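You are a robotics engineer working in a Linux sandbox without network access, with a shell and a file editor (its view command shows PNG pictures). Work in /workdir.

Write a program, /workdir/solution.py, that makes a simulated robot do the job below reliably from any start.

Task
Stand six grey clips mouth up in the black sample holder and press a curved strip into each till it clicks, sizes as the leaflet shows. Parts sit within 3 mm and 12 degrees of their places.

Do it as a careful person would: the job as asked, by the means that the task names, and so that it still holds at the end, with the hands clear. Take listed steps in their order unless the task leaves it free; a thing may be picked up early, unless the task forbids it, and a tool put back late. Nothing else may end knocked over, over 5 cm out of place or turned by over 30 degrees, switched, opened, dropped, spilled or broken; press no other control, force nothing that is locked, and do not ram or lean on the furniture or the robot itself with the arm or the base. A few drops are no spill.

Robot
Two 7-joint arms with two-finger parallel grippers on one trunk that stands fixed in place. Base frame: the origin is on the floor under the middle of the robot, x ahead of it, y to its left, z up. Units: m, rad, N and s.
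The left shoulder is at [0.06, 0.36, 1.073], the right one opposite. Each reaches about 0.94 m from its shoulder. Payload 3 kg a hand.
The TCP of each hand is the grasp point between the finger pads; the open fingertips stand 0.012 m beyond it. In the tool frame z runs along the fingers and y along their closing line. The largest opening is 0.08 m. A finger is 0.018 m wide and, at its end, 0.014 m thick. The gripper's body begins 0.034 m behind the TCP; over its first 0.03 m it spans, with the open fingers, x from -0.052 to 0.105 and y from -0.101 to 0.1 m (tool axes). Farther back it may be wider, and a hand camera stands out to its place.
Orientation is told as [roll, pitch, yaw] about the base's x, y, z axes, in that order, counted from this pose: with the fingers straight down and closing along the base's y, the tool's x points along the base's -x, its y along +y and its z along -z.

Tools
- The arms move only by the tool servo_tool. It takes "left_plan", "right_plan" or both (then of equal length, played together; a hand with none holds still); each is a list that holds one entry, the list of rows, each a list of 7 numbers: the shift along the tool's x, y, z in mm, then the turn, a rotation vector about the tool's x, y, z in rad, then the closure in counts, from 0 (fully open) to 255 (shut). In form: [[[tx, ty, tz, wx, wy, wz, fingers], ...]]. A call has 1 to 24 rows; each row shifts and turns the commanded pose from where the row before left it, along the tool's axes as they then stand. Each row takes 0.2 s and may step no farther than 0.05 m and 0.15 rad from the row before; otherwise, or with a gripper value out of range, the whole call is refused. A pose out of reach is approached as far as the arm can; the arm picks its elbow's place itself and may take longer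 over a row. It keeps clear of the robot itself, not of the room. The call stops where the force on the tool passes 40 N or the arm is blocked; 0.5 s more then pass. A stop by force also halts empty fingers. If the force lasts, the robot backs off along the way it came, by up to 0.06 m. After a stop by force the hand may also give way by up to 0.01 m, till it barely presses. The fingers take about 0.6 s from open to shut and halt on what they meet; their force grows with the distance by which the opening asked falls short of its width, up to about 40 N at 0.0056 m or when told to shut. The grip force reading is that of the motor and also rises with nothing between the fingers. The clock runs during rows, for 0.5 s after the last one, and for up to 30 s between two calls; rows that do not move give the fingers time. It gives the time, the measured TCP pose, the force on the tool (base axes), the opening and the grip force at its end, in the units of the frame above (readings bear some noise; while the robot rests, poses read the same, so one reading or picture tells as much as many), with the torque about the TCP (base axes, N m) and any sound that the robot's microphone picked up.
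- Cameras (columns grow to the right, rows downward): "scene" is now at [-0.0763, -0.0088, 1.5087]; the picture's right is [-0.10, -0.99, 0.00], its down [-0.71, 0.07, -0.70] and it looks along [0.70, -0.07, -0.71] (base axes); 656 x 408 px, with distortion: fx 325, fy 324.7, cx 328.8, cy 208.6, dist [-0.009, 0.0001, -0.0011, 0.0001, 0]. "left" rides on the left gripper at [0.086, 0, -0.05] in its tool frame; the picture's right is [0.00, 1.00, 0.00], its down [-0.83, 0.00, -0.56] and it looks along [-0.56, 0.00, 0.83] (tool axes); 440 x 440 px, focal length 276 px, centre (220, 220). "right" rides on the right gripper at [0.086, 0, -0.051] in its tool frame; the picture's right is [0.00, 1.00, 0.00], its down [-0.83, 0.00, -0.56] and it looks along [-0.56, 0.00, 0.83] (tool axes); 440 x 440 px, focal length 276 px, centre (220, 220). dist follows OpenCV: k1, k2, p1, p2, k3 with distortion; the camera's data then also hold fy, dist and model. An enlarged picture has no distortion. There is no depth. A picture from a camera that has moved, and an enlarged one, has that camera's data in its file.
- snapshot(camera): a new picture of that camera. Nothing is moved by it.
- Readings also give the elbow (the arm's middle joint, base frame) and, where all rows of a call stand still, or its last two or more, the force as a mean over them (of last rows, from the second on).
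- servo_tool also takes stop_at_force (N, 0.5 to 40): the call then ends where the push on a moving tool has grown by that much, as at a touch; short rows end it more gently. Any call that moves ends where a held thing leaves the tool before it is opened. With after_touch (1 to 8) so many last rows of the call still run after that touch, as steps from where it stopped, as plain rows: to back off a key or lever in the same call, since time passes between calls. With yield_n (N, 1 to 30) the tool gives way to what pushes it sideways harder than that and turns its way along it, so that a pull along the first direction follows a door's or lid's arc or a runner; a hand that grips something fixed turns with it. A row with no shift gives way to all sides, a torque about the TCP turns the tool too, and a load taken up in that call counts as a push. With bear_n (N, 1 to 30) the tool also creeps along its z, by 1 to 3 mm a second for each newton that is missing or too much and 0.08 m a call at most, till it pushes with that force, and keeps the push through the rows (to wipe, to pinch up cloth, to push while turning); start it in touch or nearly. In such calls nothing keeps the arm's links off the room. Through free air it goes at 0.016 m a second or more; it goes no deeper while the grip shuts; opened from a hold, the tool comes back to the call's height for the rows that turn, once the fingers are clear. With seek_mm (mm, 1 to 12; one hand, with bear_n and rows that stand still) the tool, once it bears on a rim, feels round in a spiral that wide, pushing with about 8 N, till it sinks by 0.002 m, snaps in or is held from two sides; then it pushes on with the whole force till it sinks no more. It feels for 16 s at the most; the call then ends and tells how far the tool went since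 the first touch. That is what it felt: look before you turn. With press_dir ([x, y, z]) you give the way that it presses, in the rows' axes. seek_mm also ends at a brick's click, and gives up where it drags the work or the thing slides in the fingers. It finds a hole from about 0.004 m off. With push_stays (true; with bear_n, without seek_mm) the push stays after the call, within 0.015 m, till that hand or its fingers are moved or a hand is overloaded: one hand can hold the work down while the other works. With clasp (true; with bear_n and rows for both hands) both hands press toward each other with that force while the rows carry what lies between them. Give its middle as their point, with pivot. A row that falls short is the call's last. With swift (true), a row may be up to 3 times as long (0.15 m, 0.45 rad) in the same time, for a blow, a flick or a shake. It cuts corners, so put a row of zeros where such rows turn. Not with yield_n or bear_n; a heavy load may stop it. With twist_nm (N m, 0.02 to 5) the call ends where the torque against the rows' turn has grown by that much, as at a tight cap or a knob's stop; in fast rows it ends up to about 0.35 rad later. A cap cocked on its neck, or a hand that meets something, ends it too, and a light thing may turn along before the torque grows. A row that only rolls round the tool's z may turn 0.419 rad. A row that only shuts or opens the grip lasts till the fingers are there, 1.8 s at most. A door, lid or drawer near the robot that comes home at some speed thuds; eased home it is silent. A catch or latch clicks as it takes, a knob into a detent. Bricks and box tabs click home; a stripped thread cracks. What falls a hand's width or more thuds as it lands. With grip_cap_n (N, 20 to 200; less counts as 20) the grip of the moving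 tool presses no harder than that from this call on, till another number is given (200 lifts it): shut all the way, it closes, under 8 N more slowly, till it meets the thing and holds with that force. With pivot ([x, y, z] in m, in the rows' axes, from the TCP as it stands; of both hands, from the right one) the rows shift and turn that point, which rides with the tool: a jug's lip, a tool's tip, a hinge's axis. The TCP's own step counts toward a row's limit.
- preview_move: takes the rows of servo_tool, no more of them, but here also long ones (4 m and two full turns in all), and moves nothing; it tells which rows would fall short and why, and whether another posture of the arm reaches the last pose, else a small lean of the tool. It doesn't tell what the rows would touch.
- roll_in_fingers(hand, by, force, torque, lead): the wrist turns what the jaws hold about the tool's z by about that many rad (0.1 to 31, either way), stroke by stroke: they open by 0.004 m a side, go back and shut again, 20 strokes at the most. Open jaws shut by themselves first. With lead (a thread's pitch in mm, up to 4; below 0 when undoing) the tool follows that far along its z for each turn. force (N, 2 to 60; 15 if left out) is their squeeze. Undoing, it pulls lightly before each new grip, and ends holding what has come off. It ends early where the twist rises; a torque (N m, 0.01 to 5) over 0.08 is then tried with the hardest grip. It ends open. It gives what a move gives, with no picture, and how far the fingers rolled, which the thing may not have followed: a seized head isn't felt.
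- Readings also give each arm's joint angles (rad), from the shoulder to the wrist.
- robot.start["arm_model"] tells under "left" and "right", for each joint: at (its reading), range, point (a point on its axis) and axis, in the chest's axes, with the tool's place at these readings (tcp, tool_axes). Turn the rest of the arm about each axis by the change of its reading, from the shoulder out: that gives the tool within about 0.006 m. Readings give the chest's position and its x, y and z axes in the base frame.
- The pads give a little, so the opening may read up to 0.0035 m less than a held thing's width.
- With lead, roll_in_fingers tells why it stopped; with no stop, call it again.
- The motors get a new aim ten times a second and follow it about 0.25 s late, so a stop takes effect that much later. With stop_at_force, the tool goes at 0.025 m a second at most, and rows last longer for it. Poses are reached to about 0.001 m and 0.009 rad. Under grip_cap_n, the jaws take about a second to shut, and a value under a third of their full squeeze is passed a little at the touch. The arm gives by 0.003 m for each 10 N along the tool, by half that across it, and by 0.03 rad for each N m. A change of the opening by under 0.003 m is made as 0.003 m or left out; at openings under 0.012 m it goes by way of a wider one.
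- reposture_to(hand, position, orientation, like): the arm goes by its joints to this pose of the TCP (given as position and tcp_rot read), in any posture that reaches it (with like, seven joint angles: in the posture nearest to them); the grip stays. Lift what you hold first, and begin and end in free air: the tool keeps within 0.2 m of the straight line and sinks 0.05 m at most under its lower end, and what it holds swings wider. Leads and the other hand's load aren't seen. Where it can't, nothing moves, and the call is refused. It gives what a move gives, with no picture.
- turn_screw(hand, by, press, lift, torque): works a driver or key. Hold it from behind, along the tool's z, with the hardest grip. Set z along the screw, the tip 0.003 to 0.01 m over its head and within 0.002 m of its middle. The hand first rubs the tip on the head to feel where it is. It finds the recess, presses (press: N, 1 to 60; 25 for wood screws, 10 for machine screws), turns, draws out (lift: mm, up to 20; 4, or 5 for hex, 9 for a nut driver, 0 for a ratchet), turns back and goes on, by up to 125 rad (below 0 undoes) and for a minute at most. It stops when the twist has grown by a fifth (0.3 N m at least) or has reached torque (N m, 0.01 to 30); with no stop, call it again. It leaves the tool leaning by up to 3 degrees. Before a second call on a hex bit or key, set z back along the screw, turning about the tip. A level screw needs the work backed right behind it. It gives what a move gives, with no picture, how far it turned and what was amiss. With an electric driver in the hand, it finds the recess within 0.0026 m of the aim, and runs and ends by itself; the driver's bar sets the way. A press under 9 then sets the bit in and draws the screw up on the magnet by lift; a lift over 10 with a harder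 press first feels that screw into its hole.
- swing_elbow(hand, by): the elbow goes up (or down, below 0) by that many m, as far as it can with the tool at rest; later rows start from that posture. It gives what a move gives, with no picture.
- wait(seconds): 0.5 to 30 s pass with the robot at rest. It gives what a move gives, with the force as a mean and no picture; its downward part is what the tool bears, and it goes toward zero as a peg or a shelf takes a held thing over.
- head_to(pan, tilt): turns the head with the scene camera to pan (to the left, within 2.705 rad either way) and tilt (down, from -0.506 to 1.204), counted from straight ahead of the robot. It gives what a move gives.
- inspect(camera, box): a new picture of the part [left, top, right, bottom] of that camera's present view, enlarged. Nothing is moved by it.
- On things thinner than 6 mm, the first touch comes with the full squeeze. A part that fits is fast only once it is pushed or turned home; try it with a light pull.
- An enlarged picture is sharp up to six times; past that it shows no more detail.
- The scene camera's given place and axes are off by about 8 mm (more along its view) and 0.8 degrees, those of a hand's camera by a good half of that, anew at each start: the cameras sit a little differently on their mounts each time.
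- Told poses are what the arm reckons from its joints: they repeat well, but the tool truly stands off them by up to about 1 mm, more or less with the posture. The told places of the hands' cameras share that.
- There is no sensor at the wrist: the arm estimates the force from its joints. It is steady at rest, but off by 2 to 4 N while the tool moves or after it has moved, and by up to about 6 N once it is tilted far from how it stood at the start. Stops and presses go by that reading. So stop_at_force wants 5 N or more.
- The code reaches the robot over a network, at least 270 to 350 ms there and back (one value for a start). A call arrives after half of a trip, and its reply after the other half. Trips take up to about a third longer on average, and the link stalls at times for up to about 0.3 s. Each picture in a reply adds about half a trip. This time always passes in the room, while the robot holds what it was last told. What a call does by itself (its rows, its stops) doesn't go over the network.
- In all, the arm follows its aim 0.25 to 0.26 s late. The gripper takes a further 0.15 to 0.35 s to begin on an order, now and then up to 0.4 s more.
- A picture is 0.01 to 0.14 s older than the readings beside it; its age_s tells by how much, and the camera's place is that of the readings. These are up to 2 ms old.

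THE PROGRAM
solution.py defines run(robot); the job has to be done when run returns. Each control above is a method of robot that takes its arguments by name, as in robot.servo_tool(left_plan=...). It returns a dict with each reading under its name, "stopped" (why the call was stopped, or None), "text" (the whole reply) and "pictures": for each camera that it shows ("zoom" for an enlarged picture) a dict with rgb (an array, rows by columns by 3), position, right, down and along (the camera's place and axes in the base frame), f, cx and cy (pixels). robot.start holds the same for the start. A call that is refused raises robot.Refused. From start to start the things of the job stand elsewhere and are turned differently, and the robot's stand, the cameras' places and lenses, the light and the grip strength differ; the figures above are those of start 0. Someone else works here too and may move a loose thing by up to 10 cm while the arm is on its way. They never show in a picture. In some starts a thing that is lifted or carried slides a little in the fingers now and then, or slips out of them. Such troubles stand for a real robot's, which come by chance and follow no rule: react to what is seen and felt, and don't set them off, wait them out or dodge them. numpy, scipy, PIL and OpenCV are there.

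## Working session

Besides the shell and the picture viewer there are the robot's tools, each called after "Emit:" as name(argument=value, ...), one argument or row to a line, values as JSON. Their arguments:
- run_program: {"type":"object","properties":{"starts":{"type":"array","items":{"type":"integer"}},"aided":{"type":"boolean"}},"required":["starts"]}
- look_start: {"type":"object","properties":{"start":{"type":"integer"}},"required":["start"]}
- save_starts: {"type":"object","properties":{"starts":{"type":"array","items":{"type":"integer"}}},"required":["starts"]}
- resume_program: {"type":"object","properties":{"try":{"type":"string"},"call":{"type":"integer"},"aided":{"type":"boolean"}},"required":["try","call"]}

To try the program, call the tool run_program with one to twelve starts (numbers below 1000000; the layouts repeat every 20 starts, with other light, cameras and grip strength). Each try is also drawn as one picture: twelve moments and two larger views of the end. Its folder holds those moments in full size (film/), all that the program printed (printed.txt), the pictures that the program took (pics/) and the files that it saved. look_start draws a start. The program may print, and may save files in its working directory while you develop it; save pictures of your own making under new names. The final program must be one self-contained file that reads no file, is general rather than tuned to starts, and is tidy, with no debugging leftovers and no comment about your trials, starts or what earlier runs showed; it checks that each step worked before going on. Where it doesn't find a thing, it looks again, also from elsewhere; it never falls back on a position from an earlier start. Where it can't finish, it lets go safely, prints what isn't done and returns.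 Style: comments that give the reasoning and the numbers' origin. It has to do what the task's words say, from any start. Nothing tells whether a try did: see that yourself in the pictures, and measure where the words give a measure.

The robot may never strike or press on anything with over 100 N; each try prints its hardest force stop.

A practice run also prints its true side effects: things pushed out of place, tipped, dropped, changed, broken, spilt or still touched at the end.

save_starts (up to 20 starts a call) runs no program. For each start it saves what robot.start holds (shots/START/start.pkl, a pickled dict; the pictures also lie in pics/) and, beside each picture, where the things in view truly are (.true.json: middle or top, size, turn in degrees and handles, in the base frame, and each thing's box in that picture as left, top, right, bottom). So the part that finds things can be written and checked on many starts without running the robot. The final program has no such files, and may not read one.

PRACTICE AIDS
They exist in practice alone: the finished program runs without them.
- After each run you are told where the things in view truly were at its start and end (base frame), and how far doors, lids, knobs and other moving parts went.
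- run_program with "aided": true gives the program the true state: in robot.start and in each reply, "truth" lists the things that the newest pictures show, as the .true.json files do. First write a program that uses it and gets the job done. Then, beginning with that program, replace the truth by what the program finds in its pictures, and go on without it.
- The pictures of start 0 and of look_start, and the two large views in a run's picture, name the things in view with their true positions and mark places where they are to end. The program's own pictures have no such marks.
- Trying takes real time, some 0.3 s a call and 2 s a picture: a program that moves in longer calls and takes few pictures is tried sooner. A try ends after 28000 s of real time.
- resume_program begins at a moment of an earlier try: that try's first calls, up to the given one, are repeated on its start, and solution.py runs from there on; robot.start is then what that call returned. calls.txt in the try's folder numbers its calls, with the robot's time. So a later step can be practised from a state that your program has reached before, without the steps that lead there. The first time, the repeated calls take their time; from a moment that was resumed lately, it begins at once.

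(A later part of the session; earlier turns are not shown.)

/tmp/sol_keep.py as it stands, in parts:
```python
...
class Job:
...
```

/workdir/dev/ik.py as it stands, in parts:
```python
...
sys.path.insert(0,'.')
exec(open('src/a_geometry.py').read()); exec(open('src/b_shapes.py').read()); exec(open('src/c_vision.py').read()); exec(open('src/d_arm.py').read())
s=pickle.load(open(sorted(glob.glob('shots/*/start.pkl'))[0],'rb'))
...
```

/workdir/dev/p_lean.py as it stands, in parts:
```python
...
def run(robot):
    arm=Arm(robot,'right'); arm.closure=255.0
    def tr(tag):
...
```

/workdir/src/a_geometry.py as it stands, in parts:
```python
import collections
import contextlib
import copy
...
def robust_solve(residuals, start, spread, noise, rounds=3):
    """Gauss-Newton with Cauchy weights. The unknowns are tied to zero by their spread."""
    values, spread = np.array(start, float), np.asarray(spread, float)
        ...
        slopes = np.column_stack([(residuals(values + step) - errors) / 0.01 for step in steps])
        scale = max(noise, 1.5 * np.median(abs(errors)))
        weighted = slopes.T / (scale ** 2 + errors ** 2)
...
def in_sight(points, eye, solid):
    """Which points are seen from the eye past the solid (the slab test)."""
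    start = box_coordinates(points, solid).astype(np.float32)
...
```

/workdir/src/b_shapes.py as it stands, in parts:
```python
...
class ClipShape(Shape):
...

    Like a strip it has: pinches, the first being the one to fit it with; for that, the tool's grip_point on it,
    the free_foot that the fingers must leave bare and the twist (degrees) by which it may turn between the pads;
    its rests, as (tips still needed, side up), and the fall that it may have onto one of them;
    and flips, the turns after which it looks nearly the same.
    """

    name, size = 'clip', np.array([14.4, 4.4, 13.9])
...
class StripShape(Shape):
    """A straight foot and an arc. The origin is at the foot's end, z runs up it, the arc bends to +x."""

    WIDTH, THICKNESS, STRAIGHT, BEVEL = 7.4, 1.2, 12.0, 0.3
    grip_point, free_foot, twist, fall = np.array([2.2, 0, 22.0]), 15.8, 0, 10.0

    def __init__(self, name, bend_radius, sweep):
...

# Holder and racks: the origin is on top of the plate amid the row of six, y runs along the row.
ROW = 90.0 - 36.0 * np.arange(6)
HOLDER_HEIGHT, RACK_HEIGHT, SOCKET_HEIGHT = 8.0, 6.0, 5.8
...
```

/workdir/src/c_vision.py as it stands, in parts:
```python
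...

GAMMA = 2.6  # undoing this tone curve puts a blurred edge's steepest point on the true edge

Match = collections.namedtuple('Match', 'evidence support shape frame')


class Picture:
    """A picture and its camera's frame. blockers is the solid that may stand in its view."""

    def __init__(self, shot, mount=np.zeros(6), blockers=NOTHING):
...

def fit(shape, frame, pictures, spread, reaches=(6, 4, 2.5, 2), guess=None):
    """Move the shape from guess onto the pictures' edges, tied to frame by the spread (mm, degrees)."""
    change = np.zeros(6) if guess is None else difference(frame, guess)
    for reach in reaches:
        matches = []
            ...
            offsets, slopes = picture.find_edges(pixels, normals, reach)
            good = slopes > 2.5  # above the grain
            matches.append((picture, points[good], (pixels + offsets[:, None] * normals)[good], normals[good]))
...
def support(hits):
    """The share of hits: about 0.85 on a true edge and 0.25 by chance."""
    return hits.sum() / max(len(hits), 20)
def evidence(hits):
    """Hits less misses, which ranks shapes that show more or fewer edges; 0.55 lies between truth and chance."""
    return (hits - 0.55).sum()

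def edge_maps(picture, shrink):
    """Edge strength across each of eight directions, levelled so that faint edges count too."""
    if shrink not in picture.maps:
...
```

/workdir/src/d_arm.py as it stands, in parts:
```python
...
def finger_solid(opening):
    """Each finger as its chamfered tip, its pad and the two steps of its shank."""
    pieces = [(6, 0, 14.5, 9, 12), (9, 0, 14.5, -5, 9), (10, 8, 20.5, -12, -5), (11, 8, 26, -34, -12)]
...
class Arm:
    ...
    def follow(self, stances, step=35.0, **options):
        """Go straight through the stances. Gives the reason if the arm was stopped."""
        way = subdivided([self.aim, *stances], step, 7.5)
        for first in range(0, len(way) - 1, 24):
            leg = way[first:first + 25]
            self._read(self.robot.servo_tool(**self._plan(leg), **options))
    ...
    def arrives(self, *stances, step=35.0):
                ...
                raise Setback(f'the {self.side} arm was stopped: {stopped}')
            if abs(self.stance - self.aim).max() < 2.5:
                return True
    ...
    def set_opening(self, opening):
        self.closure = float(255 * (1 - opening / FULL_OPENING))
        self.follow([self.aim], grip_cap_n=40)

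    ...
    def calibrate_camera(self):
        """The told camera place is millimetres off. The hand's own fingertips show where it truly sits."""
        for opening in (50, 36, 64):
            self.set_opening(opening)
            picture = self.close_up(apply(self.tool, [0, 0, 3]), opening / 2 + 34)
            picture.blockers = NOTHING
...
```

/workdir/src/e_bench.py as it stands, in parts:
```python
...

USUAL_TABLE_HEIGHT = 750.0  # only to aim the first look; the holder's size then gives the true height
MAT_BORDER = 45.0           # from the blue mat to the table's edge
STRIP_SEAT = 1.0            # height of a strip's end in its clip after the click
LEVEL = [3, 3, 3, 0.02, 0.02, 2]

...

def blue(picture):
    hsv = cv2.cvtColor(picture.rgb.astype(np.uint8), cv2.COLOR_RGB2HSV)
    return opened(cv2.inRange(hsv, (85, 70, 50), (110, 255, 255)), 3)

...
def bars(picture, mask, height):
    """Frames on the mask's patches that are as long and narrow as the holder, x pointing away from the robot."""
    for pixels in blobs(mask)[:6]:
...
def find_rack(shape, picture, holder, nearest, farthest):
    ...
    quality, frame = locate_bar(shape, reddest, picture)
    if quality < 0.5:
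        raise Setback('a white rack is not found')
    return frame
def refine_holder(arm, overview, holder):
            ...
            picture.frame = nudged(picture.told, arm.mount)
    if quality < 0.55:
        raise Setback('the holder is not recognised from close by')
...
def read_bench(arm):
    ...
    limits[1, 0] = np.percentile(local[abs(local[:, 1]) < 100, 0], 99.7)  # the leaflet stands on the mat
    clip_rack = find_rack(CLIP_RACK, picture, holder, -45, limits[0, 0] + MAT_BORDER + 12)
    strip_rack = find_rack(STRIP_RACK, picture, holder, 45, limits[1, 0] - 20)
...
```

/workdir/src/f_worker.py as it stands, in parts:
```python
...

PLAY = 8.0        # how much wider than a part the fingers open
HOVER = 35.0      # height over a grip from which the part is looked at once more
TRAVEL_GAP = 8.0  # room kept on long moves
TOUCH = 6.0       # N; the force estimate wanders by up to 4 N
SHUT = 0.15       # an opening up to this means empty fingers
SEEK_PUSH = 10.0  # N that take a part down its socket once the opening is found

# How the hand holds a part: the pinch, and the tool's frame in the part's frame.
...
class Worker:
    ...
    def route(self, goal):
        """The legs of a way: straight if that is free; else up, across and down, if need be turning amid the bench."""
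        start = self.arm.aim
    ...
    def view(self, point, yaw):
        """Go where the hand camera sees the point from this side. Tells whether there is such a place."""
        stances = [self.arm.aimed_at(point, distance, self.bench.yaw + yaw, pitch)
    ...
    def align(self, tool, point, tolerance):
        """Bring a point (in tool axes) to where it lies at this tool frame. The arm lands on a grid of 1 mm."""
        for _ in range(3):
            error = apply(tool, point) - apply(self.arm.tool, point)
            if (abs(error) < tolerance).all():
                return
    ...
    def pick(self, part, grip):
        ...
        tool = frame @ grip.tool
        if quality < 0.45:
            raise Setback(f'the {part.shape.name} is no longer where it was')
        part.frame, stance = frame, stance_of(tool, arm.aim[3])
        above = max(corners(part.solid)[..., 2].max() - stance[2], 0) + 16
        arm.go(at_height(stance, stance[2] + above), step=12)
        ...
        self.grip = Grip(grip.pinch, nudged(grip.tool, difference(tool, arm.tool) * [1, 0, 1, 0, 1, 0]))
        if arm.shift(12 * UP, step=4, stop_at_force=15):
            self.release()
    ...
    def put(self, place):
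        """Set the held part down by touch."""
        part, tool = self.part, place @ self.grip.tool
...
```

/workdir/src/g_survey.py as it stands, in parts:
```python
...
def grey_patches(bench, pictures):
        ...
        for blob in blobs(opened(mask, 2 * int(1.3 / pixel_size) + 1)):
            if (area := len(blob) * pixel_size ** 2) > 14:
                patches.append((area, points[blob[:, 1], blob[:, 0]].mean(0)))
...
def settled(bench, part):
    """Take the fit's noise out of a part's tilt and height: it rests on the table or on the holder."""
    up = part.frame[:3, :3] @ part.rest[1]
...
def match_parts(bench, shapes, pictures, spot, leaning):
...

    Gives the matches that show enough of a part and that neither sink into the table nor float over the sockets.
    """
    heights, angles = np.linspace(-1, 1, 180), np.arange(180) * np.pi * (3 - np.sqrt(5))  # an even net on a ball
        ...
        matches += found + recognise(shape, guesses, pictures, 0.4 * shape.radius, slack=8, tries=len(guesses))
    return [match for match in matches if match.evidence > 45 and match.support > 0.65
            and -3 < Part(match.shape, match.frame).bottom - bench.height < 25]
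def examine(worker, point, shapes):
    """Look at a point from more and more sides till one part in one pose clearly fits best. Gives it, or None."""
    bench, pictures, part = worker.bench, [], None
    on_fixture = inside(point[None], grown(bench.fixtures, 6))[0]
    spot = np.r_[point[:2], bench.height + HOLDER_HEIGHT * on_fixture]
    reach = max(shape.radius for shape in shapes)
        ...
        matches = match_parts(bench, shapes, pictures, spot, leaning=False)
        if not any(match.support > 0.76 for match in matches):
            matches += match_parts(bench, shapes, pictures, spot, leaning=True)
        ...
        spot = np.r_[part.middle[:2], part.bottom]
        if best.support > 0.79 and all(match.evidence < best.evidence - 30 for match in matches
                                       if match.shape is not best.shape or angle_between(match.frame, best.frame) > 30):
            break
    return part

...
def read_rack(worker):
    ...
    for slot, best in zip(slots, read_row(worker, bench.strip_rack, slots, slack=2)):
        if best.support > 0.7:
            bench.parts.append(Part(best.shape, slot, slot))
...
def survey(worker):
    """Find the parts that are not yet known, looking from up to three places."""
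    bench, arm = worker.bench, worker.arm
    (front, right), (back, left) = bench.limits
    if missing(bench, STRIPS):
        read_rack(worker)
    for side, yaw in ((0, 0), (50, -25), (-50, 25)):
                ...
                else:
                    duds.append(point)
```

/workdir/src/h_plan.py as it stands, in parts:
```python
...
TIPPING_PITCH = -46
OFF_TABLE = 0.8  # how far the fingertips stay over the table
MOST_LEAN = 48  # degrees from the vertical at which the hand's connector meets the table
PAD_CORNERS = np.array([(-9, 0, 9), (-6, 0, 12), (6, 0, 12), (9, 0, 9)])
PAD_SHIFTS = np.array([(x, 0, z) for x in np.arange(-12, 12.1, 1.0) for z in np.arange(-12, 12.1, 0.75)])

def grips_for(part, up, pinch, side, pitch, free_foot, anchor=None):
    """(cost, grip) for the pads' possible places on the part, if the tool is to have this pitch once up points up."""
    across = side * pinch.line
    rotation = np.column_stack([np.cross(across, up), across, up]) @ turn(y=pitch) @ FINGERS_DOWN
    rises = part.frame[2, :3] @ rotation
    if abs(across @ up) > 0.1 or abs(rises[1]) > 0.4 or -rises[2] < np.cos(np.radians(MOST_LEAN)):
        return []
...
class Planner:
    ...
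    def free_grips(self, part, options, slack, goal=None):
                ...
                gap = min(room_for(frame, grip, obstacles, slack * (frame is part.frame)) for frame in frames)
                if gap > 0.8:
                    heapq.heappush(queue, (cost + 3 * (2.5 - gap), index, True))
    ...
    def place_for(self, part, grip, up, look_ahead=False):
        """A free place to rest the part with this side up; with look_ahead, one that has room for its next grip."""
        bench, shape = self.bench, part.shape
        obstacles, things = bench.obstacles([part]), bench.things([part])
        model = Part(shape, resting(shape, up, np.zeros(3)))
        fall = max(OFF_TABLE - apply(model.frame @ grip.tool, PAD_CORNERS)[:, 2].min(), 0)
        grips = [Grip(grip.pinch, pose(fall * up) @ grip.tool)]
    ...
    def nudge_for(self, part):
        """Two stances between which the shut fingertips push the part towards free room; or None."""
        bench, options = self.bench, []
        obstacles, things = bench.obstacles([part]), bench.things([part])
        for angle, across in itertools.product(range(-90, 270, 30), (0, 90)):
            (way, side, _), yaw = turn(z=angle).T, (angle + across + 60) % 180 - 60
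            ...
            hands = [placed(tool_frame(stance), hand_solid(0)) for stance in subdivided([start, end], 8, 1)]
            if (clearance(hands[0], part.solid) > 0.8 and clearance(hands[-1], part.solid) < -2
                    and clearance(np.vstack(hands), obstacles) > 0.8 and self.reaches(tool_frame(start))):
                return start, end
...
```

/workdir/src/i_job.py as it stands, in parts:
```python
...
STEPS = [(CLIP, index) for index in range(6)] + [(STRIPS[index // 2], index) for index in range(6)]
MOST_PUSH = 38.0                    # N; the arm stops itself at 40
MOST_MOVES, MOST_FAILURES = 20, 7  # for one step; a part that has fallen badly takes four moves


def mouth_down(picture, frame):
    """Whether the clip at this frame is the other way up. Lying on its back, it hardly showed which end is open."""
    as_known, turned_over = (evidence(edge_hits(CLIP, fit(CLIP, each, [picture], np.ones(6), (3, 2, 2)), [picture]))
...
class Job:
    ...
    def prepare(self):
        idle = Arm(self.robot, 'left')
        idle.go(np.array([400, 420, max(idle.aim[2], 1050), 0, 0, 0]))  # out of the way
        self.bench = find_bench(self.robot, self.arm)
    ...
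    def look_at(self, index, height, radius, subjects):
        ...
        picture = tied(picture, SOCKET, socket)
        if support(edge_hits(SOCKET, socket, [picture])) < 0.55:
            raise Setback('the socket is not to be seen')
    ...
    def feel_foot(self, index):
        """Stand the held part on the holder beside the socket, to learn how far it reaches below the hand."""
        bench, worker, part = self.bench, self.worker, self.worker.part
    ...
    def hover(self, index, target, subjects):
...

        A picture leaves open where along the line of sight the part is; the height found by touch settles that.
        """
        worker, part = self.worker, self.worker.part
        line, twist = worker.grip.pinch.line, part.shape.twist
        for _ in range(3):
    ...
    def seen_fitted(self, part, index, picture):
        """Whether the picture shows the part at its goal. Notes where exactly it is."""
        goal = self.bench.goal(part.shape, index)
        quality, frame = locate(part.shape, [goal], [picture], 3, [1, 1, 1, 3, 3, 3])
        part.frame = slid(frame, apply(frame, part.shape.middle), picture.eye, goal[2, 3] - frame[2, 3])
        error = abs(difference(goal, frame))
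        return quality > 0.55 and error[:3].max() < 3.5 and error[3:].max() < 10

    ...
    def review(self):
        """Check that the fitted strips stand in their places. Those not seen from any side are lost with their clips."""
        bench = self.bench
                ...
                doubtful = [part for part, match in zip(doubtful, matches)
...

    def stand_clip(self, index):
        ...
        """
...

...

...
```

```bash
cd /workdir; ls runs/030_start0 runs/030_start0/film; grep "SETBACK\|seen_fitted\|examine" runs/030_start0/out.txt | cut -c1-150 | head -50; sed -i "s/    arm=Arm(robot,'right'); arm.closure=255.0/    robot.start['pictures']=robot.snapshot(camera='right')['pictures']; arm=Arm(robot,'right'); arm.closure=255.0/" dev/p_lean.py; cat src/[a-d]_*.py dev/p_lean.py > solution.py
```

```text
runs/030_start0:
calls.txt
film
film.png
log.pkl
out.txt
pics
printed.txt
solution.py

runs/030_start0/film:
00_0s.png
01_36s.png
02_64s.png
03_101s.png
04_143s.png
05_177s.png
06_247s.png
07_312s.png
08_435s.png
09_599s.png
10_666s.png
11_773s.png
  45.2 examine -> [576.   -62.32 744.35] => clip at [577.57 -64.48 746.3 ] up=[-0. -0.  1.] yaw=138 q=0.71/154 rival 137 n=2 (4.7s)
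  57.7 examine -> [614.63 -58.26 744.35] => clip at [615.55 -60.89 746.3 ] up=[0. 0. 1.] yaw=-36 q=0.82/270 rival 119 n=2 (5.3s)
  70.8 examine -> [ 723.2  -232.56  744.35] => clip at [ 723.11 -234.98  754.3 ] up=[-0. -0.  1.] yaw=146 q=0.68/126 rival 97 n=2 (4.3s)
  82.6 examine -> [ 780.29 -181.76  744.35] => clip at [ 778.58 -183.17  746.3 ] up=[-0. -0.  1.] yaw=175 q=0.74/168 rival -11 n=2 (4.5s)
  95.3 examine -> [596.94 -26.21 744.35] => clip at [599.   -29.44 746.3 ] up=[0. 0. 1.] yaw=-23 q=0.82/264 rival 89 n=2 (5.2s)
 108.1 examine -> [ 770.87 -330.16  744.35] => clip at [ 770.   -329.64  746.3 ] up=[-0. -0.  1.] yaw=154 q=0.63/80 rival 64 n=2 (4.5s)
 155.1 seen_fitted -> True clip 0 q=0.89 [ 0.12  0.23  0.   -0.16  0.04  0.09] (0.0s)
 216.7 seen_fitted -> True clip 1 q=0.87 [ 0.4  -0.1   0.   -0.35 -0.06  0.04] (0.0s)
 252.3 seen_fitted -> True clip 2 q=0.88 [ 0.39  0.05  0.   -0.43  0.06 -0.24] (0.0s)
 287.4 seen_fitted -> True clip 3 q=0.88 [-0.13  0.28  0.   -0.02  0.08 -0.16] (0.0s)
 331.1 seen_fitted -> True clip 4 q=0.86 [-0.17 -0.48  0.   -0.09 -0.07 -0.18] (0.0s)
 347.5 SETBACK the right arm was stopped: stopped in row 10 (right hand): the held thing left the tool; the commanded pose is now the measured one q 0
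 365.0 examine -> [ 645.45 -176.03  744.35] => clip at [ 646.77 -174.95  741.55] up=[0. 1. 0.] yaw=-73 q=0.73/175 rival -76 n=2 (3.3s)
 465.1 seen_fitted -> True clip 5 q=0.85 [-0.04 -0.33  0.   -0.39 -0.09  0.31] (0.0s)
 489.6 seen_fitted -> True clip 0 q=0.8 [ 0.14  0.1   0.   -0.36 -0.1  -0.02] (0.0s)
 512.6 seen_fitted -> True short strip 0 q=0.98 [ 0.83 -0.36  0.   -0.09 -1.38 -0.  ] (0.0s)
 534.8 seen_fitted -> True clip 1 q=0.81 [ 0.4  -0.03  0.    0.21 -0.1   0.06] (0.0s)
 560.2 seen_fitted -> True short strip 1 q=0.99 [ 0.51  0.22  0.   -0.07 -1.68 -0.06] (0.0s)
 584.6 seen_fitted -> True clip 2 q=0.86 [ 0.39  0.12  0.    0.16 -0.02 -0.35] (0.0s)
 600.7 seen_fitted -> True medium strip 2 q=0.92 [-1.76 -0.39  0.   -0.14  4.84 -0.08] (0.0s)
 627.0 seen_fitted -> True clip 3 q=0.83 [-0.13  0.32  0.   -0.23 -0.01 -0.1 ] (0.0s)
 648.8 seen_fitted -> True medium strip 3 q=0.98 [-0.99  0.14  0.   -0.18  4.2  -0.3 ] (0.0s)
 673.5 seen_fitted -> True clip 4 q=0.86 [-0.18 -0.4   0.   -0.13 -0.06 -0.17] (0.0s)
 695.9 seen_fitted -> True long strip 4 q=0.97 [-0.48  0.41  0.    0.12  2.05  0.46] (0.0s)
 721.6 seen_fitted -> True clip 5 q=0.86 [-0.06 -0.25  0.    0.24 -0.01  0.36] (0.0s)
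 744.1 seen_fitted -> True clip 5 q=0.91 [ 0.4   0.14  0.    0.01 -0.02 -0.4 ] (0.0s)
 770.0 seen_fitted -> True long strip 5 q=1.0 [-1.62 -0.37  0.    0.2   5.04  1.22] (0.0s)
```

Emit:
resume_program(
  try="030_start0",
  call=540,
  aided=true,
)

```text
start 0: the program ran to its end; ended at 808 s after 24 calls; force stops 0; side effects: none; picture: runs/038_start0/film.png
truly, at the start (base frame, m): upright grey clip middle [0.615, -0.061, 0.747], turned -35.0 degrees; upright grey clip middle [0.778, -0.183, 0.747], turned 175.0 degrees; upright grey clip middle [0.77, -0.33, 0.747], turned 154.0 degrees; upright grey clip middle [0.723, -0.235, 0.755], turned 146.0 degrees; upright grey clip middle [0.599, -0.03, 0.747], turned -23.0 degrees; upright grey clip middle [0.577, -0.065, 0.747], turned 138.0 degrees; short sample strip middle [0.812, -0.254, 0.762], turned -90.0 degrees; short sample strip middle [0.812, -0.146, 0.762], turned -90.0 degrees; medium sample strip middle [0.817, -0.29, 0.765], turned -90.0 degrees; medium sample strip middle [0.817, -0.182, 0.765], turned -90.0 degrees; long sample strip middle [0.825, -0.11, 0.768], turned -90.0 degrees; long sample strip middle [0.825, -0.218, 0.768], turned -90.0 degrees; white sample box right lid wing middle [0.48, 0.152, 0.741], turned to 0.0 degrees (shut 90.0, open 0.0); white sample box lid middle [0.595, 0.155, 0.741], turned to 0.0 degrees (shut 90.0, open 0.0); white sample box lid flap middle [0.595, 0.059, 0.741], turned to 0.0 degrees (shut 90.0, open 0.0); white sample box right back ear middle [0.47, 0.256, 0.741], turned to 0.0 degrees (shut 90.0, open 0.0)
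truly, at the end (base frame, m): upright grey clip middle [0.837, -0.167, 0.742], turned 179.0 degrees; upright grey clip middle [0.711, -0.218, 0.755], turned -90.0 degrees; upright grey clip middle [0.711, -0.29, 0.755], turned -90.0 degrees; upright grey clip middle [0.711, -0.254, 0.755], turned -90.0 degrees; medium sample strip middle [0.725, -0.218, 0.768], turned -90.0 degrees; long sample strip middle [0.733, -0.29, 0.77], turned -90.0 degrees; long sample strip middle [0.733, -0.254, 0.77], turned -90.0 degrees; leaflet middle [0.944, -0.23, 0.873], turned -90.0 degrees; white sample box right front ear middle [0.469, 0.469, 0.741], turned to -0.0 degrees (shut 90.0, open 0.0); white sample box right side middle [0.469, 0.362, 0.741], turned to 0.0 degrees (shut 90.0, open 0.0); white sample box right back ear middle [0.47, 0.256, 0.741], turned to 0.0 degrees (shut 90.0, open 0.0); white sample box front wall middle [0.595, 0.467, 0.741], turned to -0.0 degrees (shut 90.0, open 0.0); white sample box middle [0.595, 0.362, 0.741], turned -180.0 degrees; white sample box wall top middle [0.595, 0.495, 0.741], turned to -0.0 degrees (shut 90.0, open 0.0); white sample box lid flap middle [0.595, 0.059, 0.741], turned to 0.0 degrees (shut 90.0, open 0.0); white sample box inner wall middle [0.595, 0.522, 0.741], turned to -0.0 degrees (shut 90.0, open 0.0)
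truly, parts that move: white sample box right lid wing turns from 90 (shut) to 0 (open) degrees: 0 at the start, 0 to 0 on the way, 0 at the end; white sample box lid turns from 90 (shut) to 0 (open) degrees: 0 at the start, 0 to 0 on the way, 0 at the end; white sample box lid flap turns from 90 (shut) to 0 (open) degrees: 0 at the start, 0 to 0 on the way, 0 at the end; white sample box right back ear turns from 90 (shut) to 0 (open) degrees: 0 at the start, 0 to 0 on the way, 0 at the end; white sample box right front ear turns from 90 (shut) to 0 (open) degrees: -0 at the start, -0 to -0 on the way, -0 at the end; white sample box right side turns from 90 (shut) to 0 (open) degrees: 0 at the start, 0 to 0 on the way, 0 at the end; white sample box front wall turns from 90 (shut) to 0 (open) degrees: -0 at the start, -0 to -0 on the way, -0 at the end; white sample box wall top turns from 90 (shut) to 0 (open) degrees: -0 at the start, -0 to -0 on the way, -0 at the end
held [ 710.1 -290.3  778.6   -0.3   -8.    -1.1] F [-4.1  3.7 14.2] [('upright', 0.71, 0.755, 0), ('long sa', 0.729, 0.773, 1)]
unloaded [ 710.1 -290.3  778.6   -0.3   -8.    -1.1] F [-4.2  3.6 14.1] [('upright', 0.71, 0.755, 0), ('long sa', 0.729, 0.773, 1)]
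(0, 1, 0) [ 710.1 -290.3  778.6   -0.3   -8.1   -1.1] F [-3.   3.3 12. ] [('upright', 0.71, 0.755, 0), ('long sa', 0.729, 0.773, 1)]
(0, 1, -4) [ 708.1 -290.3  778.6   -0.7  -12.    -0.9] F [-2.3  3.5 12.5] [('upright', 0.71, 0.755, 2), ('long sa', 0.728, 0.774, 3)]
(1, 1, -8) [ 706.7 -290.2  778.4   -0.6  -16.2   -0.8] F [-2.5  4.  13.9] [('upright', 0.71, 0.755, 5), ('long sa', 0.726, 0.775, 6)]
(2, 1, -8) [ 706.8 -290.2  778.4   -0.6  -16.1   -0.8] F [-3.9  4.4 14.3] [('upright', 0.71, 0.755, 4), ('long sa', 0.727, 0.775, 6)]
(2, -1, -8) [ 707.7 -290.2  778.1   -0.6  -16.1   -0.8] F [-4.1  4.3 17.6] [('upright', 0.71, 0.755, 2), ('long sa', 0.728, 0.774, 4)]
(1, -1, -4) [ 709.9 -290.3  778.1   -0.7  -12.6   -0.8] F [-0.9  4.1 15.8] [('upright', 0.71, 0.755, 0), ('long sa', 0.729, 0.773, 0)]
(0, -1, 0) [ 711.8 -290.4  778.    -0.6   -8.5   -1. ] F [ 0.2  4.1 15.7] [('upright', 0.71, 0.755, 2), ('long sa', 0.731, 0.772, 4)]
open [ 711.6 -290.5  777.1   -0.6   -8.5   -0.9] F [0.2 1.4 0.3] [('upright', 0.711, 0.755, 10), ('long sa', 0.733, 0.77, 10)]
lifted [ 710.1 -291.6  795.    -0.7   -8.    -1.4] F [-0.5  0.2 -0.6] [('upright', 0.711, 0.755, 10), ('long sa', 0.733, 0.77, 10)]
later [ 710.1 -291.6  795.    -0.7   -8.    -1.4] F [-0.5  0.2 -0.6] [('upright', 0.711, 0.755, 10), ('long sa', 0.733, 0.77, 10)]
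```

```bash
cd /workdir; cat > dev/p_lean.py <<'EOF'
np.set_printoptions(precision=1,suppress=True)
def run(robot):
    robot.start['pictures']=robot.snapshot(camera='right')['pictures']; arm=Arm(robot,'right'); arm.closure=255.0
    def tr(tag,show=True):
        T=robot.snapshot(camera='right').get('truth'); T=T['things'] if isinstance(T,dict) else T
        L=[(t['centre'][0],t['centre'][2],t['tilt']) for t in T if ('clip' in t['name'] or 'strip' in t['name']) and abs(t['centre'][1]+0.29)<0.01]
        if show: print(tag,arm.stance[[0,2,4]],'F',arm.force,L)
        return L[-1][2]
    base=arm.tool.copy(); P=np.array([710,-290,750.5])
    def at(dx,dz,ang): return stance_of(pose([dx,0,dz])@pose(P,turn(y=ang))@pose(-P)@base)
    arm.shift(6*UP,step=2); tr('up')
    off=arm.aim-arm.stance; arm.aim=arm.stance; print(off)
    for variant in [[(0,1,-9),(0,0,-9)],[(1,1,-6),(1,0,-6)],[(0,1,-9),(0,-1,-9),(0.5,-1,-3)],[(1,1,-3),(1,0,-3)],[(2,1,-3),(2,-1,-3)],[(0,1,-9),(0,-1,-9),(0.5,-1,-1)]]:
        arm.follow([at(0,1,0)],step=1.5)
        for a in variant: arm.follow([at(*a)],step=1.5); tr(str(a))
        arm.set_opening(15); tr('open'); robot.wait(seconds=10); tilt=tr('LATER')
        arm.follow([at(0,0,tilt)],step=1.5); arm.set_opening(0)
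    arm.set_opening(15)
EOF
cat src/[a-d]_*.py dev/p_lean.py > solution.py
```

```text
(no output)
```

Emit:
resume_program(
  try="030_start0",
  call=540,
  aided=true,
)

```text
start 0: the program ran to its end; ended at 909 s after 74 calls; force stops 0; side effects: none; picture: runs/039_start0/film.png
truly, at the start (base frame, m): upright grey clip middle [0.615, -0.061, 0.747], turned -35.0 degrees; upright grey clip middle [0.778, -0.183, 0.747], turned 175.0 degrees; upright grey clip middle [0.77, -0.33, 0.747], turned 154.0 degrees; upright grey clip middle [0.723, -0.235, 0.755], turned 146.0 degrees; upright grey clip middle [0.599, -0.03, 0.747], turned -23.0 degrees; upright grey clip middle [0.577, -0.065, 0.747], turned 138.0 degrees; short sample strip middle [0.812, -0.254, 0.762], turned -90.0 degrees; short sample strip middle [0.812, -0.146, 0.762], turned -90.0 degrees; medium sample strip middle [0.817, -0.29, 0.765], turned -90.0 degrees; medium sample strip middle [0.817, -0.182, 0.765], turned -90.0 degrees; long sample strip middle [0.825, -0.11, 0.768], turned -90.0 degrees; long sample strip middle [0.825, -0.218, 0.768], turned -90.0 degrees; white sample box right lid wing middle [0.48, 0.152, 0.741], turned to 0.0 degrees (shut 90.0, open 0.0); white sample box lid middle [0.595, 0.155, 0.741], turned to 0.0 degrees (shut 90.0, open 0.0); white sample box lid flap middle [0.595, 0.059, 0.741], turned to 0.0 degrees (shut 90.0, open 0.0); white sample box right back ear middle [0.47, 0.256, 0.741], turned to 0.0 degrees (shut 90.0, open 0.0)
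truly, at the end (base frame, m): upright grey clip middle [0.837, -0.167, 0.742], turned 179.0 degrees; upright grey clip middle [0.711, -0.218, 0.755], turned -90.0 degrees; upright grey clip middle [0.711, -0.29, 0.755], turned -90.0 degrees; upright grey clip middle [0.711, -0.254, 0.755], turned -90.0 degrees; medium sample strip middle [0.725, -0.218, 0.768], turned -90.0 degrees; long sample strip middle [0.733, -0.29, 0.77], turned -90.0 degrees; long sample strip middle [0.733, -0.254, 0.77], turned -90.0 degrees; leaflet middle [0.944, -0.23, 0.873], turned -90.0 degrees; white sample box right front ear middle [0.469, 0.469, 0.741], turned to -0.0 degrees (shut 90.0, open 0.0); white sample box right side middle [0.469, 0.362, 0.741], turned to 0.0 degrees (shut 90.0, open 0.0); white sample box right back ear middle [0.47, 0.256, 0.741], turned to 0.0 degrees (shut 90.0, open 0.0); white sample box front wall middle [0.595, 0.467, 0.741], turned to -0.0 degrees (shut 90.0, open 0.0); white sample box middle [0.595, 0.362, 0.741], turned -180.0 degrees; white sample box lid flap middle [0.595, 0.059, 0.741], turned to 0.0 degrees (shut 90.0, open 0.0); white sample box wall top middle [0.595, 0.495, 0.741], turned to -0.0 degrees (shut 90.0, open 0.0); white sample box inner wall middle [0.595, 0.522, 0.741], turned to -0.0 degrees (shut 90.0, open 0.0)
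truly, parts that move: white sample box right lid wing turns from 90 (shut) to 0 (open) degrees: 0 at the start, 0 to 0 on the way, 0 at the end; white sample box lid turns from 90 (shut) to 0 (open) degrees: 0 at the start, 0 to 0 on the way, 0 at the end; white sample box lid flap turns from 90 (shut) to 0 (open) degrees: 0 at the start, 0 to 0 on the way, 0 at the end; white sample box right back ear turns from 90 (shut) to 0 (open) degrees: 0 at the start, 0 to 0 on the way, 0 at the end; white sample box right front ear turns from 90 (shut) to 0 (open) degrees: -0 at the start, -0 to -0 on the way, -0 at the end; white sample box right side turns from 90 (shut) to 0 (open) degrees: 0 at the start, 0 to 0 on the way, 0 at the end; white sample box front wall turns from 90 (shut) to 0 (open) degrees: -0 at the start, -0 to -0 on the way, -0 at the end; white sample box wall top turns from 90 (shut) to 0 (open) degrees: -0 at the start, -0 to -0 on the way, -0 at the end
up [710.1 778.7  -8. ] F [0.3 3.2 2. ] [(0.71, 0.755, 0), (0.729, 0.773, 1)]
[ 0.   0.   5.9 -0.1 -0.  -0. ]
(0, 1, -9) [705.4 778.6 -17. ] F [1.5 3.1 1.2] [(0.709, 0.755, 8), (0.725, 0.776, 8)]
(0, 0, -9) [705.5 778.6 -16.9] F [-1.2  3.6  3.7] [(0.709, 0.755, 8), (0.725, 0.776, 8)]
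open [705.4 778.6 -17. ] F [1.1 0.8 1. ] [(0.711, 0.755, 10), (0.733, 0.77, 10)]
LATER [705.4 778.6 -17. ] F [1.1 0.8 1. ] [(0.711, 0.755, 10), (0.733, 0.77, 10)]
(1, 1, -6) [708.  778.1 -14.1] F [0.2 2.1 0.8] [(0.71, 0.756, 5), (0.727, 0.776, 5)]
(1, 0, -6) [708.  777.5 -14.1] F [0.6 3.7 1.7] [(0.71, 0.755, 5), (0.727, 0.775, 5)]
open [708.  777.4 -14.1] F [0.6 1.4 1.5] [(0.711, 0.755, 10), (0.733, 0.77, 10)]
LATER [708.  777.4 -14.1] F [0.6 1.4 1.5] [(0.711, 0.755, 10), (0.733, 0.77, 10)]
(0, 1, -9) [706.  778.8 -17.1] F [-0.4  3.1  0. ] [(0.709, 0.757, 9), (0.725, 0.778, 9)]
(0, -1, -9) [705.9 776.4 -17.1] F [0.6 2.6 1.3] [(0.709, 0.755, 8), (0.725, 0.776, 9)]
(0.5, -1, -3) [709.  776.7 -11.4] F [0.5 2.9 1.2] [(0.71, 0.755, 3), (0.728, 0.774, 3)]
open [708.7 776.7 -11.3] F [-0.1  1.1  0.3] [(0.711, 0.755, 10), (0.733, 0.77, 10)]
LATER [708.7 776.7 -11.3] F [-0.1  1.1  0.3] [(0.711, 0.755, 10), (0.733, 0.77, 10)]
(1, 1, -3) [709.3 778.9 -11.2] F [-0.9  1.1  0.5] [(0.71, 0.757, 3), (0.728, 0.776, 3)]
(1, 0, -3) [709.7 777.8 -11. ] F [-2.8  1.2  1. ] [(0.71, 0.756, 2), (0.728, 0.775, 2)]
open [709.7 777.5 -11. ] F [0.2 0.9 0.7] [(0.711, 0.755, 10), (0.733, 0.77, 10)]
LATER [709.7 777.5 -11. ] F [0.2 0.9 0.7] [(0.711, 0.755, 10), (0.733, 0.77, 10)]
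(2, 1, -3) [709.7 777.6 -11. ] F [-3.4  0.5 -0.8] [(0.71, 0.756, 2), (0.728, 0.775, 2)]
(2, -1, -3) [709.6 776.9 -11.1] F [-2.8  0.8  1.9] [(0.71, 0.755, 2), (0.728, 0.774, 3)]
open [711.2 776.5 -11.1] F [0.1 2.2 1. ] [(0.711, 0.755, 10), (0.733, 0.77, 10)]
LATER [711.2 776.5 -11.1] F [0.1 2.2 1. ] [(0.711, 0.755, 10), (0.733, 0.77, 10)]
(0, 1, -9) [706.  777.6 -17.4] F [4.3 1.5 0. ] [(0.709, 0.756, 9), (0.725, 0.777, 9)]
(0, -1, -9) [706.3 776.5 -17.3] F [3.  3.2 1. ] [(0.709, 0.755, 9), (0.725, 0.776, 9)]
(0.5, -1, -1) [710.1 776.5  -9.2] F [-0.2  2.1  2.2] [(0.71, 0.755, 0), (0.729, 0.773, 1)]
open [710.4 776.5  -9.1] F [ 0.8 -0.1  0. ] [(0.711, 0.755, 10), (0.733, 0.77, 10)]
LATER [710.4 776.5  -9.1] F [ 0.8 -0.1  0. ] [(0.711, 0.755, 10), (0.733, 0.77, 10)]
```

```bash
cd /workdir; cp -r src old/src_035; cat > /tmp/e.py <<'EOF'
from sub import sub
sub('src/a_geometry.py',
'import collections\nimport contextlib',
'''"""Stand six clips in the sample holder and press a curved strip into each.

The right arm does the work. The head camera finds the mat; the hand camera finds the holder, the racks and the
parts, by fitting their edges in enlarged pictures. The fits have about half a millimetre of play, less than the
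arm's and the camera's errors. So a held part is measured against its socket in one picture, its height is taken
by touch, and the last bit of the way is felt.

Each step is checked by the grip's width, by a picture or by the click. After a setback the parts are looked for
anew, and one that has fallen over is tipped back by quarter turns.

Lengths are in mm, angles in degrees and forces in N. Frames are told in the robot's base frame.
"""

import collections
import contextlib''',
'''    """Gauss-Newton with Cauchy weights. The unknowns are tied to zero by their spread."""''',
'''    """Gauss-Newton with Cauchy weights, so that stray edges hardly count. The spread ties each unknown to zero."""''',
'''        scale = max(noise, 1.5 * np.median(abs(errors)))''',
'''        scale = max(noise, 1.5 * np.median(abs(errors)))  # the median's estimate of a standard deviation''',
'''    """Which points are seen from the eye past the solid (the slab test)."""''',
'''    """Which points are seen from the eye past the solid (the slab test). Grazing it by 0.03 mm hides nothing."""''',
)
sub('src/b_shapes.py',
'''    Like a strip it has: pinches, the first being the one to fit it with; for that, the tool's grip_point on it,
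    the free_foot that the fingers must leave bare and the twist (degrees) by which it may turn between the pads;
    its rests, as (tips still needed, side up), and the fall that it may have onto one of them;
    and flips, the turns after which it looks nearly the same.
    """
''','''    Clips and strips both have:
      pinches     the ways to grip it; the first is the one to fit it with
      grip_point  where the pads sit for that
      free_foot   how much must stay bare under the fingers: the socket's or the clip's height, and a gap
      twist       how far it may turn between the pads
      rests       (quarter turns still needed, side up) for each way in which it can lie
      fall        how far it may be let fall onto a rest
      flips       the turns after which it looks nearly the same
    """
''',
'''    """A straight foot and an arc. The origin is at the foot's end, z runs up it, the arc bends to +x."""''',
'''    """A straight foot and an arc. The origin is at the foot's end, z runs up it, the arc bends to +x.

    Lying with its arch up, it can be gripped for fitting at once. Lying on its arch, the pads reach below it
    once it is turned, so it has to fall the last bit.
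    """''',
'''# Holder and racks: the origin is on top of the plate amid the row of six, y runs along the row.''',
'''# Holder and racks: the origin is on top of the plate amid the row of six, y runs along the row.
# The holder has a tab at each end, and its hull takes in the screw heads on them.''',
)
sub('src/c_vision.py',
'''GAMMA = 2.6  # undoing this tone curve puts a blurred edge's steepest point on the true edge
''','''GAMMA = 2.6  # undoing this tone curve puts a blurred edge's steepest point on the true edge

# A fit's support is the share of its edge points that the pictures show: about 0.85 on a thing, 0.25 by chance.
GLIMPSED = 0.45  # enough for a part that is expected there, in one picture and in the fingers' shade
SEEN = 0.55      # halfway between chance and truth
FOUND = 0.65     # needed in a search, where many tries raise what chance can reach
SURE = 0.78      # further tries would not do much better
''',
'''    """The share of hits: about 0.85 on a true edge and 0.25 by chance."""''',
'''    """The share of hits; fewer than 20 points prove little."""''',
'''    """Hits less misses, which ranks shapes that show more or fewer edges; 0.55 lies between truth and chance."""
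    return (hits - 0.55).sum()''',
'''    """Hits less misses, which ranks shapes that show more or fewer edges."""
    return (hits - SEEN).sum()''',
'''    """Move the shape from guess onto the pictures' edges, tied to frame by the spread (mm, degrees)."""
    change = np.zeros(6) if guess is None else difference(frame, guess)
''','''    """Move the shape from the frame onto the pictures' edges, looking for them within ever fewer pixels.

    The spread tells how far the frame may be off, along and about its own axes.
    """
    change = np.zeros(6)
''',
'def fit(shape, frame, pictures, spread, reaches=(6, 4, 2.5, 2), guess=None):','def fit(shape, frame, pictures, spread, reaches=(6, 4, 2.5, 2)):',
'''            good = slopes > 2.5  # above the grain''','''            good = slopes > 2.5  # grey levels a pixel: above the grain''',
'''    """Edge strength across each of eight directions, levelled so that faint edges count too."""''',
'''    """Edge strength across each of eight directions. All that is well above the grain (3) counts alike."""''',
)
sub('src/d_arm.py',
'''    """Each finger as its chamfered tip, its pad and the two steps of its shank."""''',
'''    """Each finger as its chamfered tip, its pad and the two steps of its shank, as the hand camera shows them."""''',
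'''        """Go straight through the stances. Gives the reason if the arm was stopped."""''',
'''        """Go straight through the stances. Gives the reason if the arm was stopped.

        A row may go 50 mm and turn 8.6 degrees, and a call has 24 of them. A stop moves the commanded pose.
        """''',
'''            if abs(self.stance - self.aim).max() < 2.5:''','''            if abs(self.stance - self.aim).max() < 2.5:  # poses are reached to 1 mm and half a degree''',
'''        self.follow([self.aim], grip_cap_n=40)''','''        self.follow([self.aim], grip_cap_n=40)  # the full squeeze: a strip is pushed home by the pads' friction''',
'''        """The told camera place is millimetres off. The hand's own fingertips show where it truly sits."""''',
'''        """The told camera place is millimetres off. The hand's own fingertips show where it truly sits.

        Other openings put them before another background.
        """''',
)
sub('src/e_bench.py',
'''LEVEL = [3, 3, 3, 0.02, 0.02, 2]''','''LEVEL = [3, 3, 3, 0.02, 0.02, 2]  # the spread of a thing that stands flat on the table''',
'''USUAL_TABLE_HEIGHT = 750.0  # only to aim the first look; the holder's size then gives the true height
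MAT_BORDER = 45.0           # from the blue mat to the table's edge
STRIP_SEAT = 1.0            # height of a strip's end in its clip after the click
''','''USUAL_TABLE_HEIGHT = 750.0        # only to aim the first look; the holder's size then gives the true height
MAT_BORDER = 45.0                 # from the blue mat to the table's edge
STRIP_SEAT = 1.0                  # height of a strip's end in its clip after the click
''',
'''def blue(picture):
''','''def blue(picture):
    """The mat's hue is about 97 of 180; the margins allow for the cameras' colour casts."""
''',
'''    """Frames on the mask's patches that are as long and narrow as the holder, x pointing away from the robot."""''',
'''    """Frames on the mask's patches that are about as large as the holder (232 by 45 mm), x pointing away."""''',
'''    if quality < 0.5:
        raise Setback('a white rack''','''    if quality < GLIMPSED:
        raise Setback('a white rack''',
'''    if quality < 0.55:''','''    if quality < SEEN:''',
'''    clip_rack = find_rack(''','''    # A rack stands between the holder and the mat's edge: the empty one in front, that of the strips behind.
    clip_rack = find_rack(''',
)
sub('src/f_worker.py',
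'''PLAY = 8.0        # how much wider than a part the fingers open
HOVER = 35.0      # height over a grip from which the part is looked at once more
TRAVEL_GAP = 8.0  # room kept on long moves
TOUCH = 6.0       # N; the force estimate wanders by up to 4 N
SHUT = 0.15       # an opening up to this means empty fingers
SEEK_PUSH = 10.0  # N that take a part down its socket once the opening is found
''','''PLAY = 8.0        # how much wider than a part the fingers open: twice what its place may be off, on each side
HOVER = 35.0      # height over a grip from which the part is looked at once more, clear of the fingertips
TRAVEL_GAP = 8.0  # room kept on long moves, in which the arm lags and cuts corners
TOUCH = 6.0       # N; the force estimate wanders by up to 4 N
SHUT = 0.15       # an opening up to this means empty fingers; a strip held by its faces reads more
SEEK_PUSH = 10.0  # N that take a part down its socket, a little over the 8 N with which the seek feels round
''',
'''        """The legs of a way: straight if that is free; else up, across and down, if need be turning amid the bench."""''',
'''        """The legs of a way: straight if that is free; else up, across and down, maybe turning amid the bench."""''',
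'''        """Go where the hand camera sees the point from this side. Tells whether there is such a place."""''',
'''        """Go where the camera sees the point from this side, as close as there is room. Tells whether it got there."""''',
'''        """Bring a point (in tool axes) to where it lies at this tool frame. The arm lands on a grid of 1 mm."""''',
'''        """Bring a point (in tool axes) to where it lies at this tool frame.

        The arm lands on a grid of 1 mm, so the tolerance has to be over half of that.
        """''',
'''        if quality < 0.45:''','''        if quality < GLIMPSED:''',
'''        above = max(corners(part.solid)[..., 2].max() - stance[2], 0) + 16''',
'''        above = max(corners(part.solid)[..., 2].max() - stance[2], 0) + FINGERTIP + 4''',
'''        if arm.shift(12 * UP, step=4, stop_at_force=15):''','''        if arm.shift(12 * UP, step=4, stop_at_force=15):  # a part weighs a gram, so this much means it is caught''',
'''        """Set the held part down by touch."""''','''        """Set the held part down by touch. A strip that stands on the rim of its slot is felt into it."""''',
)
sub('src/g_survey.py',
'''            if (area := len(blob) * pixel_size ** 2) > 14:''','''            if (area := len(blob) * pixel_size ** 2) > 14:  # a quarter of a clip's smallest side''',
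'''    """Take the fit's noise out of a part's tilt and height: it rests on the table or on the holder."""''',
'''    """Take the fit's noise (up to 4 degrees and 3 mm) out of a part's pose: it rests on the table or the holder."""''',
'''    Gives the matches that show enough of a part and that neither sink into the table nor float over the sockets.
''','''    Gives the matches that neither sink into the table nor float over the sockets, and that show enough of a part:
    in two close pictures even a short strip gathers twice the evidence asked here.
''',
'match.support > 0.65','match.support > FOUND',
'''    """Look at a point from more and more sides till one part in one pose clearly fits best. Gives it, or None."""''',
'''    """Look at a point from more and more sides till one part in one pose clearly fits best. Gives it, or None.

    A clip's sides differ by a few ribs only, which are worth an evidence of about 30.
    """''',
'match.support > 0.76 for','match.support > SURE for',
'''        if best.support > 0.79 and all(match.evidence < best.evidence - 30 for match in matches
                                       if match.shape is not best.shape or angle_between(match.frame, best.frame) > 30):
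            break
''','''        rivals = [match for match in matches
                  if match.shape is not best.shape or angle_between(match.frame, best.frame) > 30]
        if best.support > SURE and all(match.evidence < best.evidence - 30 for match in rivals):
            break
''',
'if best.support > 0.7:','if best.support > FOUND:',
'''    """Find the parts that are not yet known, looking from up to three places."""''',
'''    """Find the parts that are not yet known, looking from up to three places.

    The table is taken in eight enlarged tiles. The largest grey patches are examined first, so once three of them
    have held nothing, another place is a better hope than the smaller ones.
    """''',
'''                    duds.append(point)
''','''                    duds.append(point)


''',
)
sub('src/h_plan.py',
'''OFF_TABLE = 0.8  # how far the fingertips stay over the table
MOST_LEAN = 48  # degrees from the vertical at which the hand's connector meets the table
PAD_CORNERS = np.array([(-9, 0, 9), (-6, 0, 12), (6, 0, 12), (9, 0, 9)])
''','''OFF_TABLE = 0.8  # how far the fingertips stay over the table: a lying clip is only 4.4 mm high
LEAST_GAP = 0.8  # room round the fingers at a part; the arm lands within half a millimetre
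MOST_LEAN = 48   # degrees from the vertical at which the hand's connector meets the table
PAD_CORNERS = np.array([(-9, 0, 9), (-6, 0, 12), (6, 0, 12), (9, 0, 9)])  # 18 mm wide, with chamfers of 3 mm
''',
'''    """(cost, grip) for the pads' possible places on the part, if the tool is to have this pitch once up points up."""''',
'''    """(cost, grip) for the pads' possible places on the part, if the tool is to have this pitch once up points up.

    A grip needs 12 square mm on each pad. It is the cheaper the more contact it has, the nearer it is to the
    anchor, the more upright the hand is and the less the part has to fall.
    """''',
'if gap > 0.8:','if gap > LEAST_GAP:',
'''        """A free place to rest the part with this side up; with look_ahead, one that has room for its next grip."""''',
'''        """A free place to rest the part with this side up; with look_ahead, one that has room for its next grip.

        Places near the part and little turning of the wrist are preferred. They keep 40 mm from the table's edge
        and a finger's thickness from other things. Where the arm doesn't reach, the neighbours are passed over too.
        """''',
'''        """Two stances between which the shut fingertips push the part towards free room; or None."""''',
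'''        """Two stances between which the shut fingertips push the part towards free room; or None.

        The stroke ends at the part's middle. It begins half the fingers' length (14.5 mm) and a gap short of it.
        """''',
'''            if (clearance(hands[0], part.solid) > 0.8 and clearance(hands[-1], part.solid) < -2
                    and clearance(np.vstack(hands), obstacles) > 0.8 and self.reaches(tool_frame(start))):''',
'''            if (clearance(hands[0], part.solid) > LEAST_GAP and clearance(hands[-1], part.solid) < -2
                    and clearance(np.vstack(hands), obstacles) > LEAST_GAP and self.reaches(tool_frame(start))):''',
)
sub('src/i_job.py',
'''MOST_PUSH = 38.0                    # N; the arm stops itself at 40
MOST_MOVES, MOST_FAILURES = 20, 7  # for one step; a part that has fallen badly takes four moves
''','''MOST_PUSH = 38.0                   # N; the arm stops itself at 40
MOST_MOVES, MOST_FAILURES = 20, 7  # for one step; a part that has fallen badly takes four moves
''',
'''    """Whether the clip at this frame is the other way up. Lying on its back, it hardly showed which end is open."""''',
'''    """Whether the clip at this frame is the other way up. While a clip lies flat, its two ends look alike."""''',
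'''        idle.go(np.array([400, 420, max(idle.aim[2], 1050), 0, 0, 0]))  # out of the way''',
'''        idle.go(np.array([400, 420, max(idle.aim[2], 1050), 0, 0, 0]))  # before its own shoulder, out of the way''',
'''[picture])) < 0.55:''','''[picture])) < SEEN:''',
'''        """Stand the held part on the holder beside the socket, to learn how far it reaches below the hand."""''',
'''        """Stand the held part on the holder before or behind the socket, to learn how far it reaches below the hand."""''',
'''        A picture leaves open where along the line of sight the part is; the height found by touch settles that.
''','''        A picture leaves open where along the line of sight the part is; the height found by touch settles that.
        Between the pads it can only have slid or twisted about the closing line. If it has by much, it is not
        where the picture shows it well, so the whole is done again.
''',
'''            if quality < 0.45:''','''            if quality < GLIMPSED:''',
'''        """Whether the picture shows the part at its goal. Notes where exactly it is."""''',
'''        """Whether the picture shows the part at its goal. Notes where exactly it is.

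        The limits are about those of the task. A clip has 1 mm of play in its socket, so under a strip's weight
        it leans by up to 10 degrees.
        """''',
'''quality > 0.55 and''','''quality > SEEN and''',
'''        """Check that the fitted strips stand in their places. Those not seen from any side are lost with their clips."""''',
'''        """Check that the fitted strips stand in their places. One not seen from any side is lost with its clip."""''',
'match.support < 0.55]','match.support < SEEN]',
'''    def stand_clip(self, index):
''','''    def stand_clip(self, index):
        """Lower the held clip into its socket. If it stands on the rim instead, feel round for the opening."""
''',
'''        taller than the band across its back. The strip is laid against that face, which leads it past the band.
''','''        taller than the band across its back. The strip is laid against that face, which leads it past the band.
        The steps are (towards the band, along the slot, over the mouth, roll); the catch is 10 mm down.
''',
'''    def press_strip(self, index):
''','''    def press_strip(self, index):
        """Thread the held strip into its clip and press it home. Further tries shift it or lead with the other corner."""
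''',
'''        """Free the hand. What it still holds goes back to its slot or to a free place; failing that, straight down."""''',
'''        """Free the hand. What it holds goes back to its slot or to a free place; failing that, straight down."""''',
)
EOF
cd dev; PYTHONPATH=. python3 /tmp/e.py; cd ..; cat src/[a-z]_*.py > /tmp/s.py; awk 'length>120{print FILENAME": "FNR": "length}' src/*.py; python3 -m pyflakes /tmp/s.py; python3 -m pycodestyle --max-line-length=120 /tmp/s.py 2>&1 | head; grep -n "guess=" src/*.py dev/dbg.py dev/wrap.py
```

```text
src/i_job.py: 172: 122
python3.13: No module named pycodestyle
python3.13: No module named pyflakes
```

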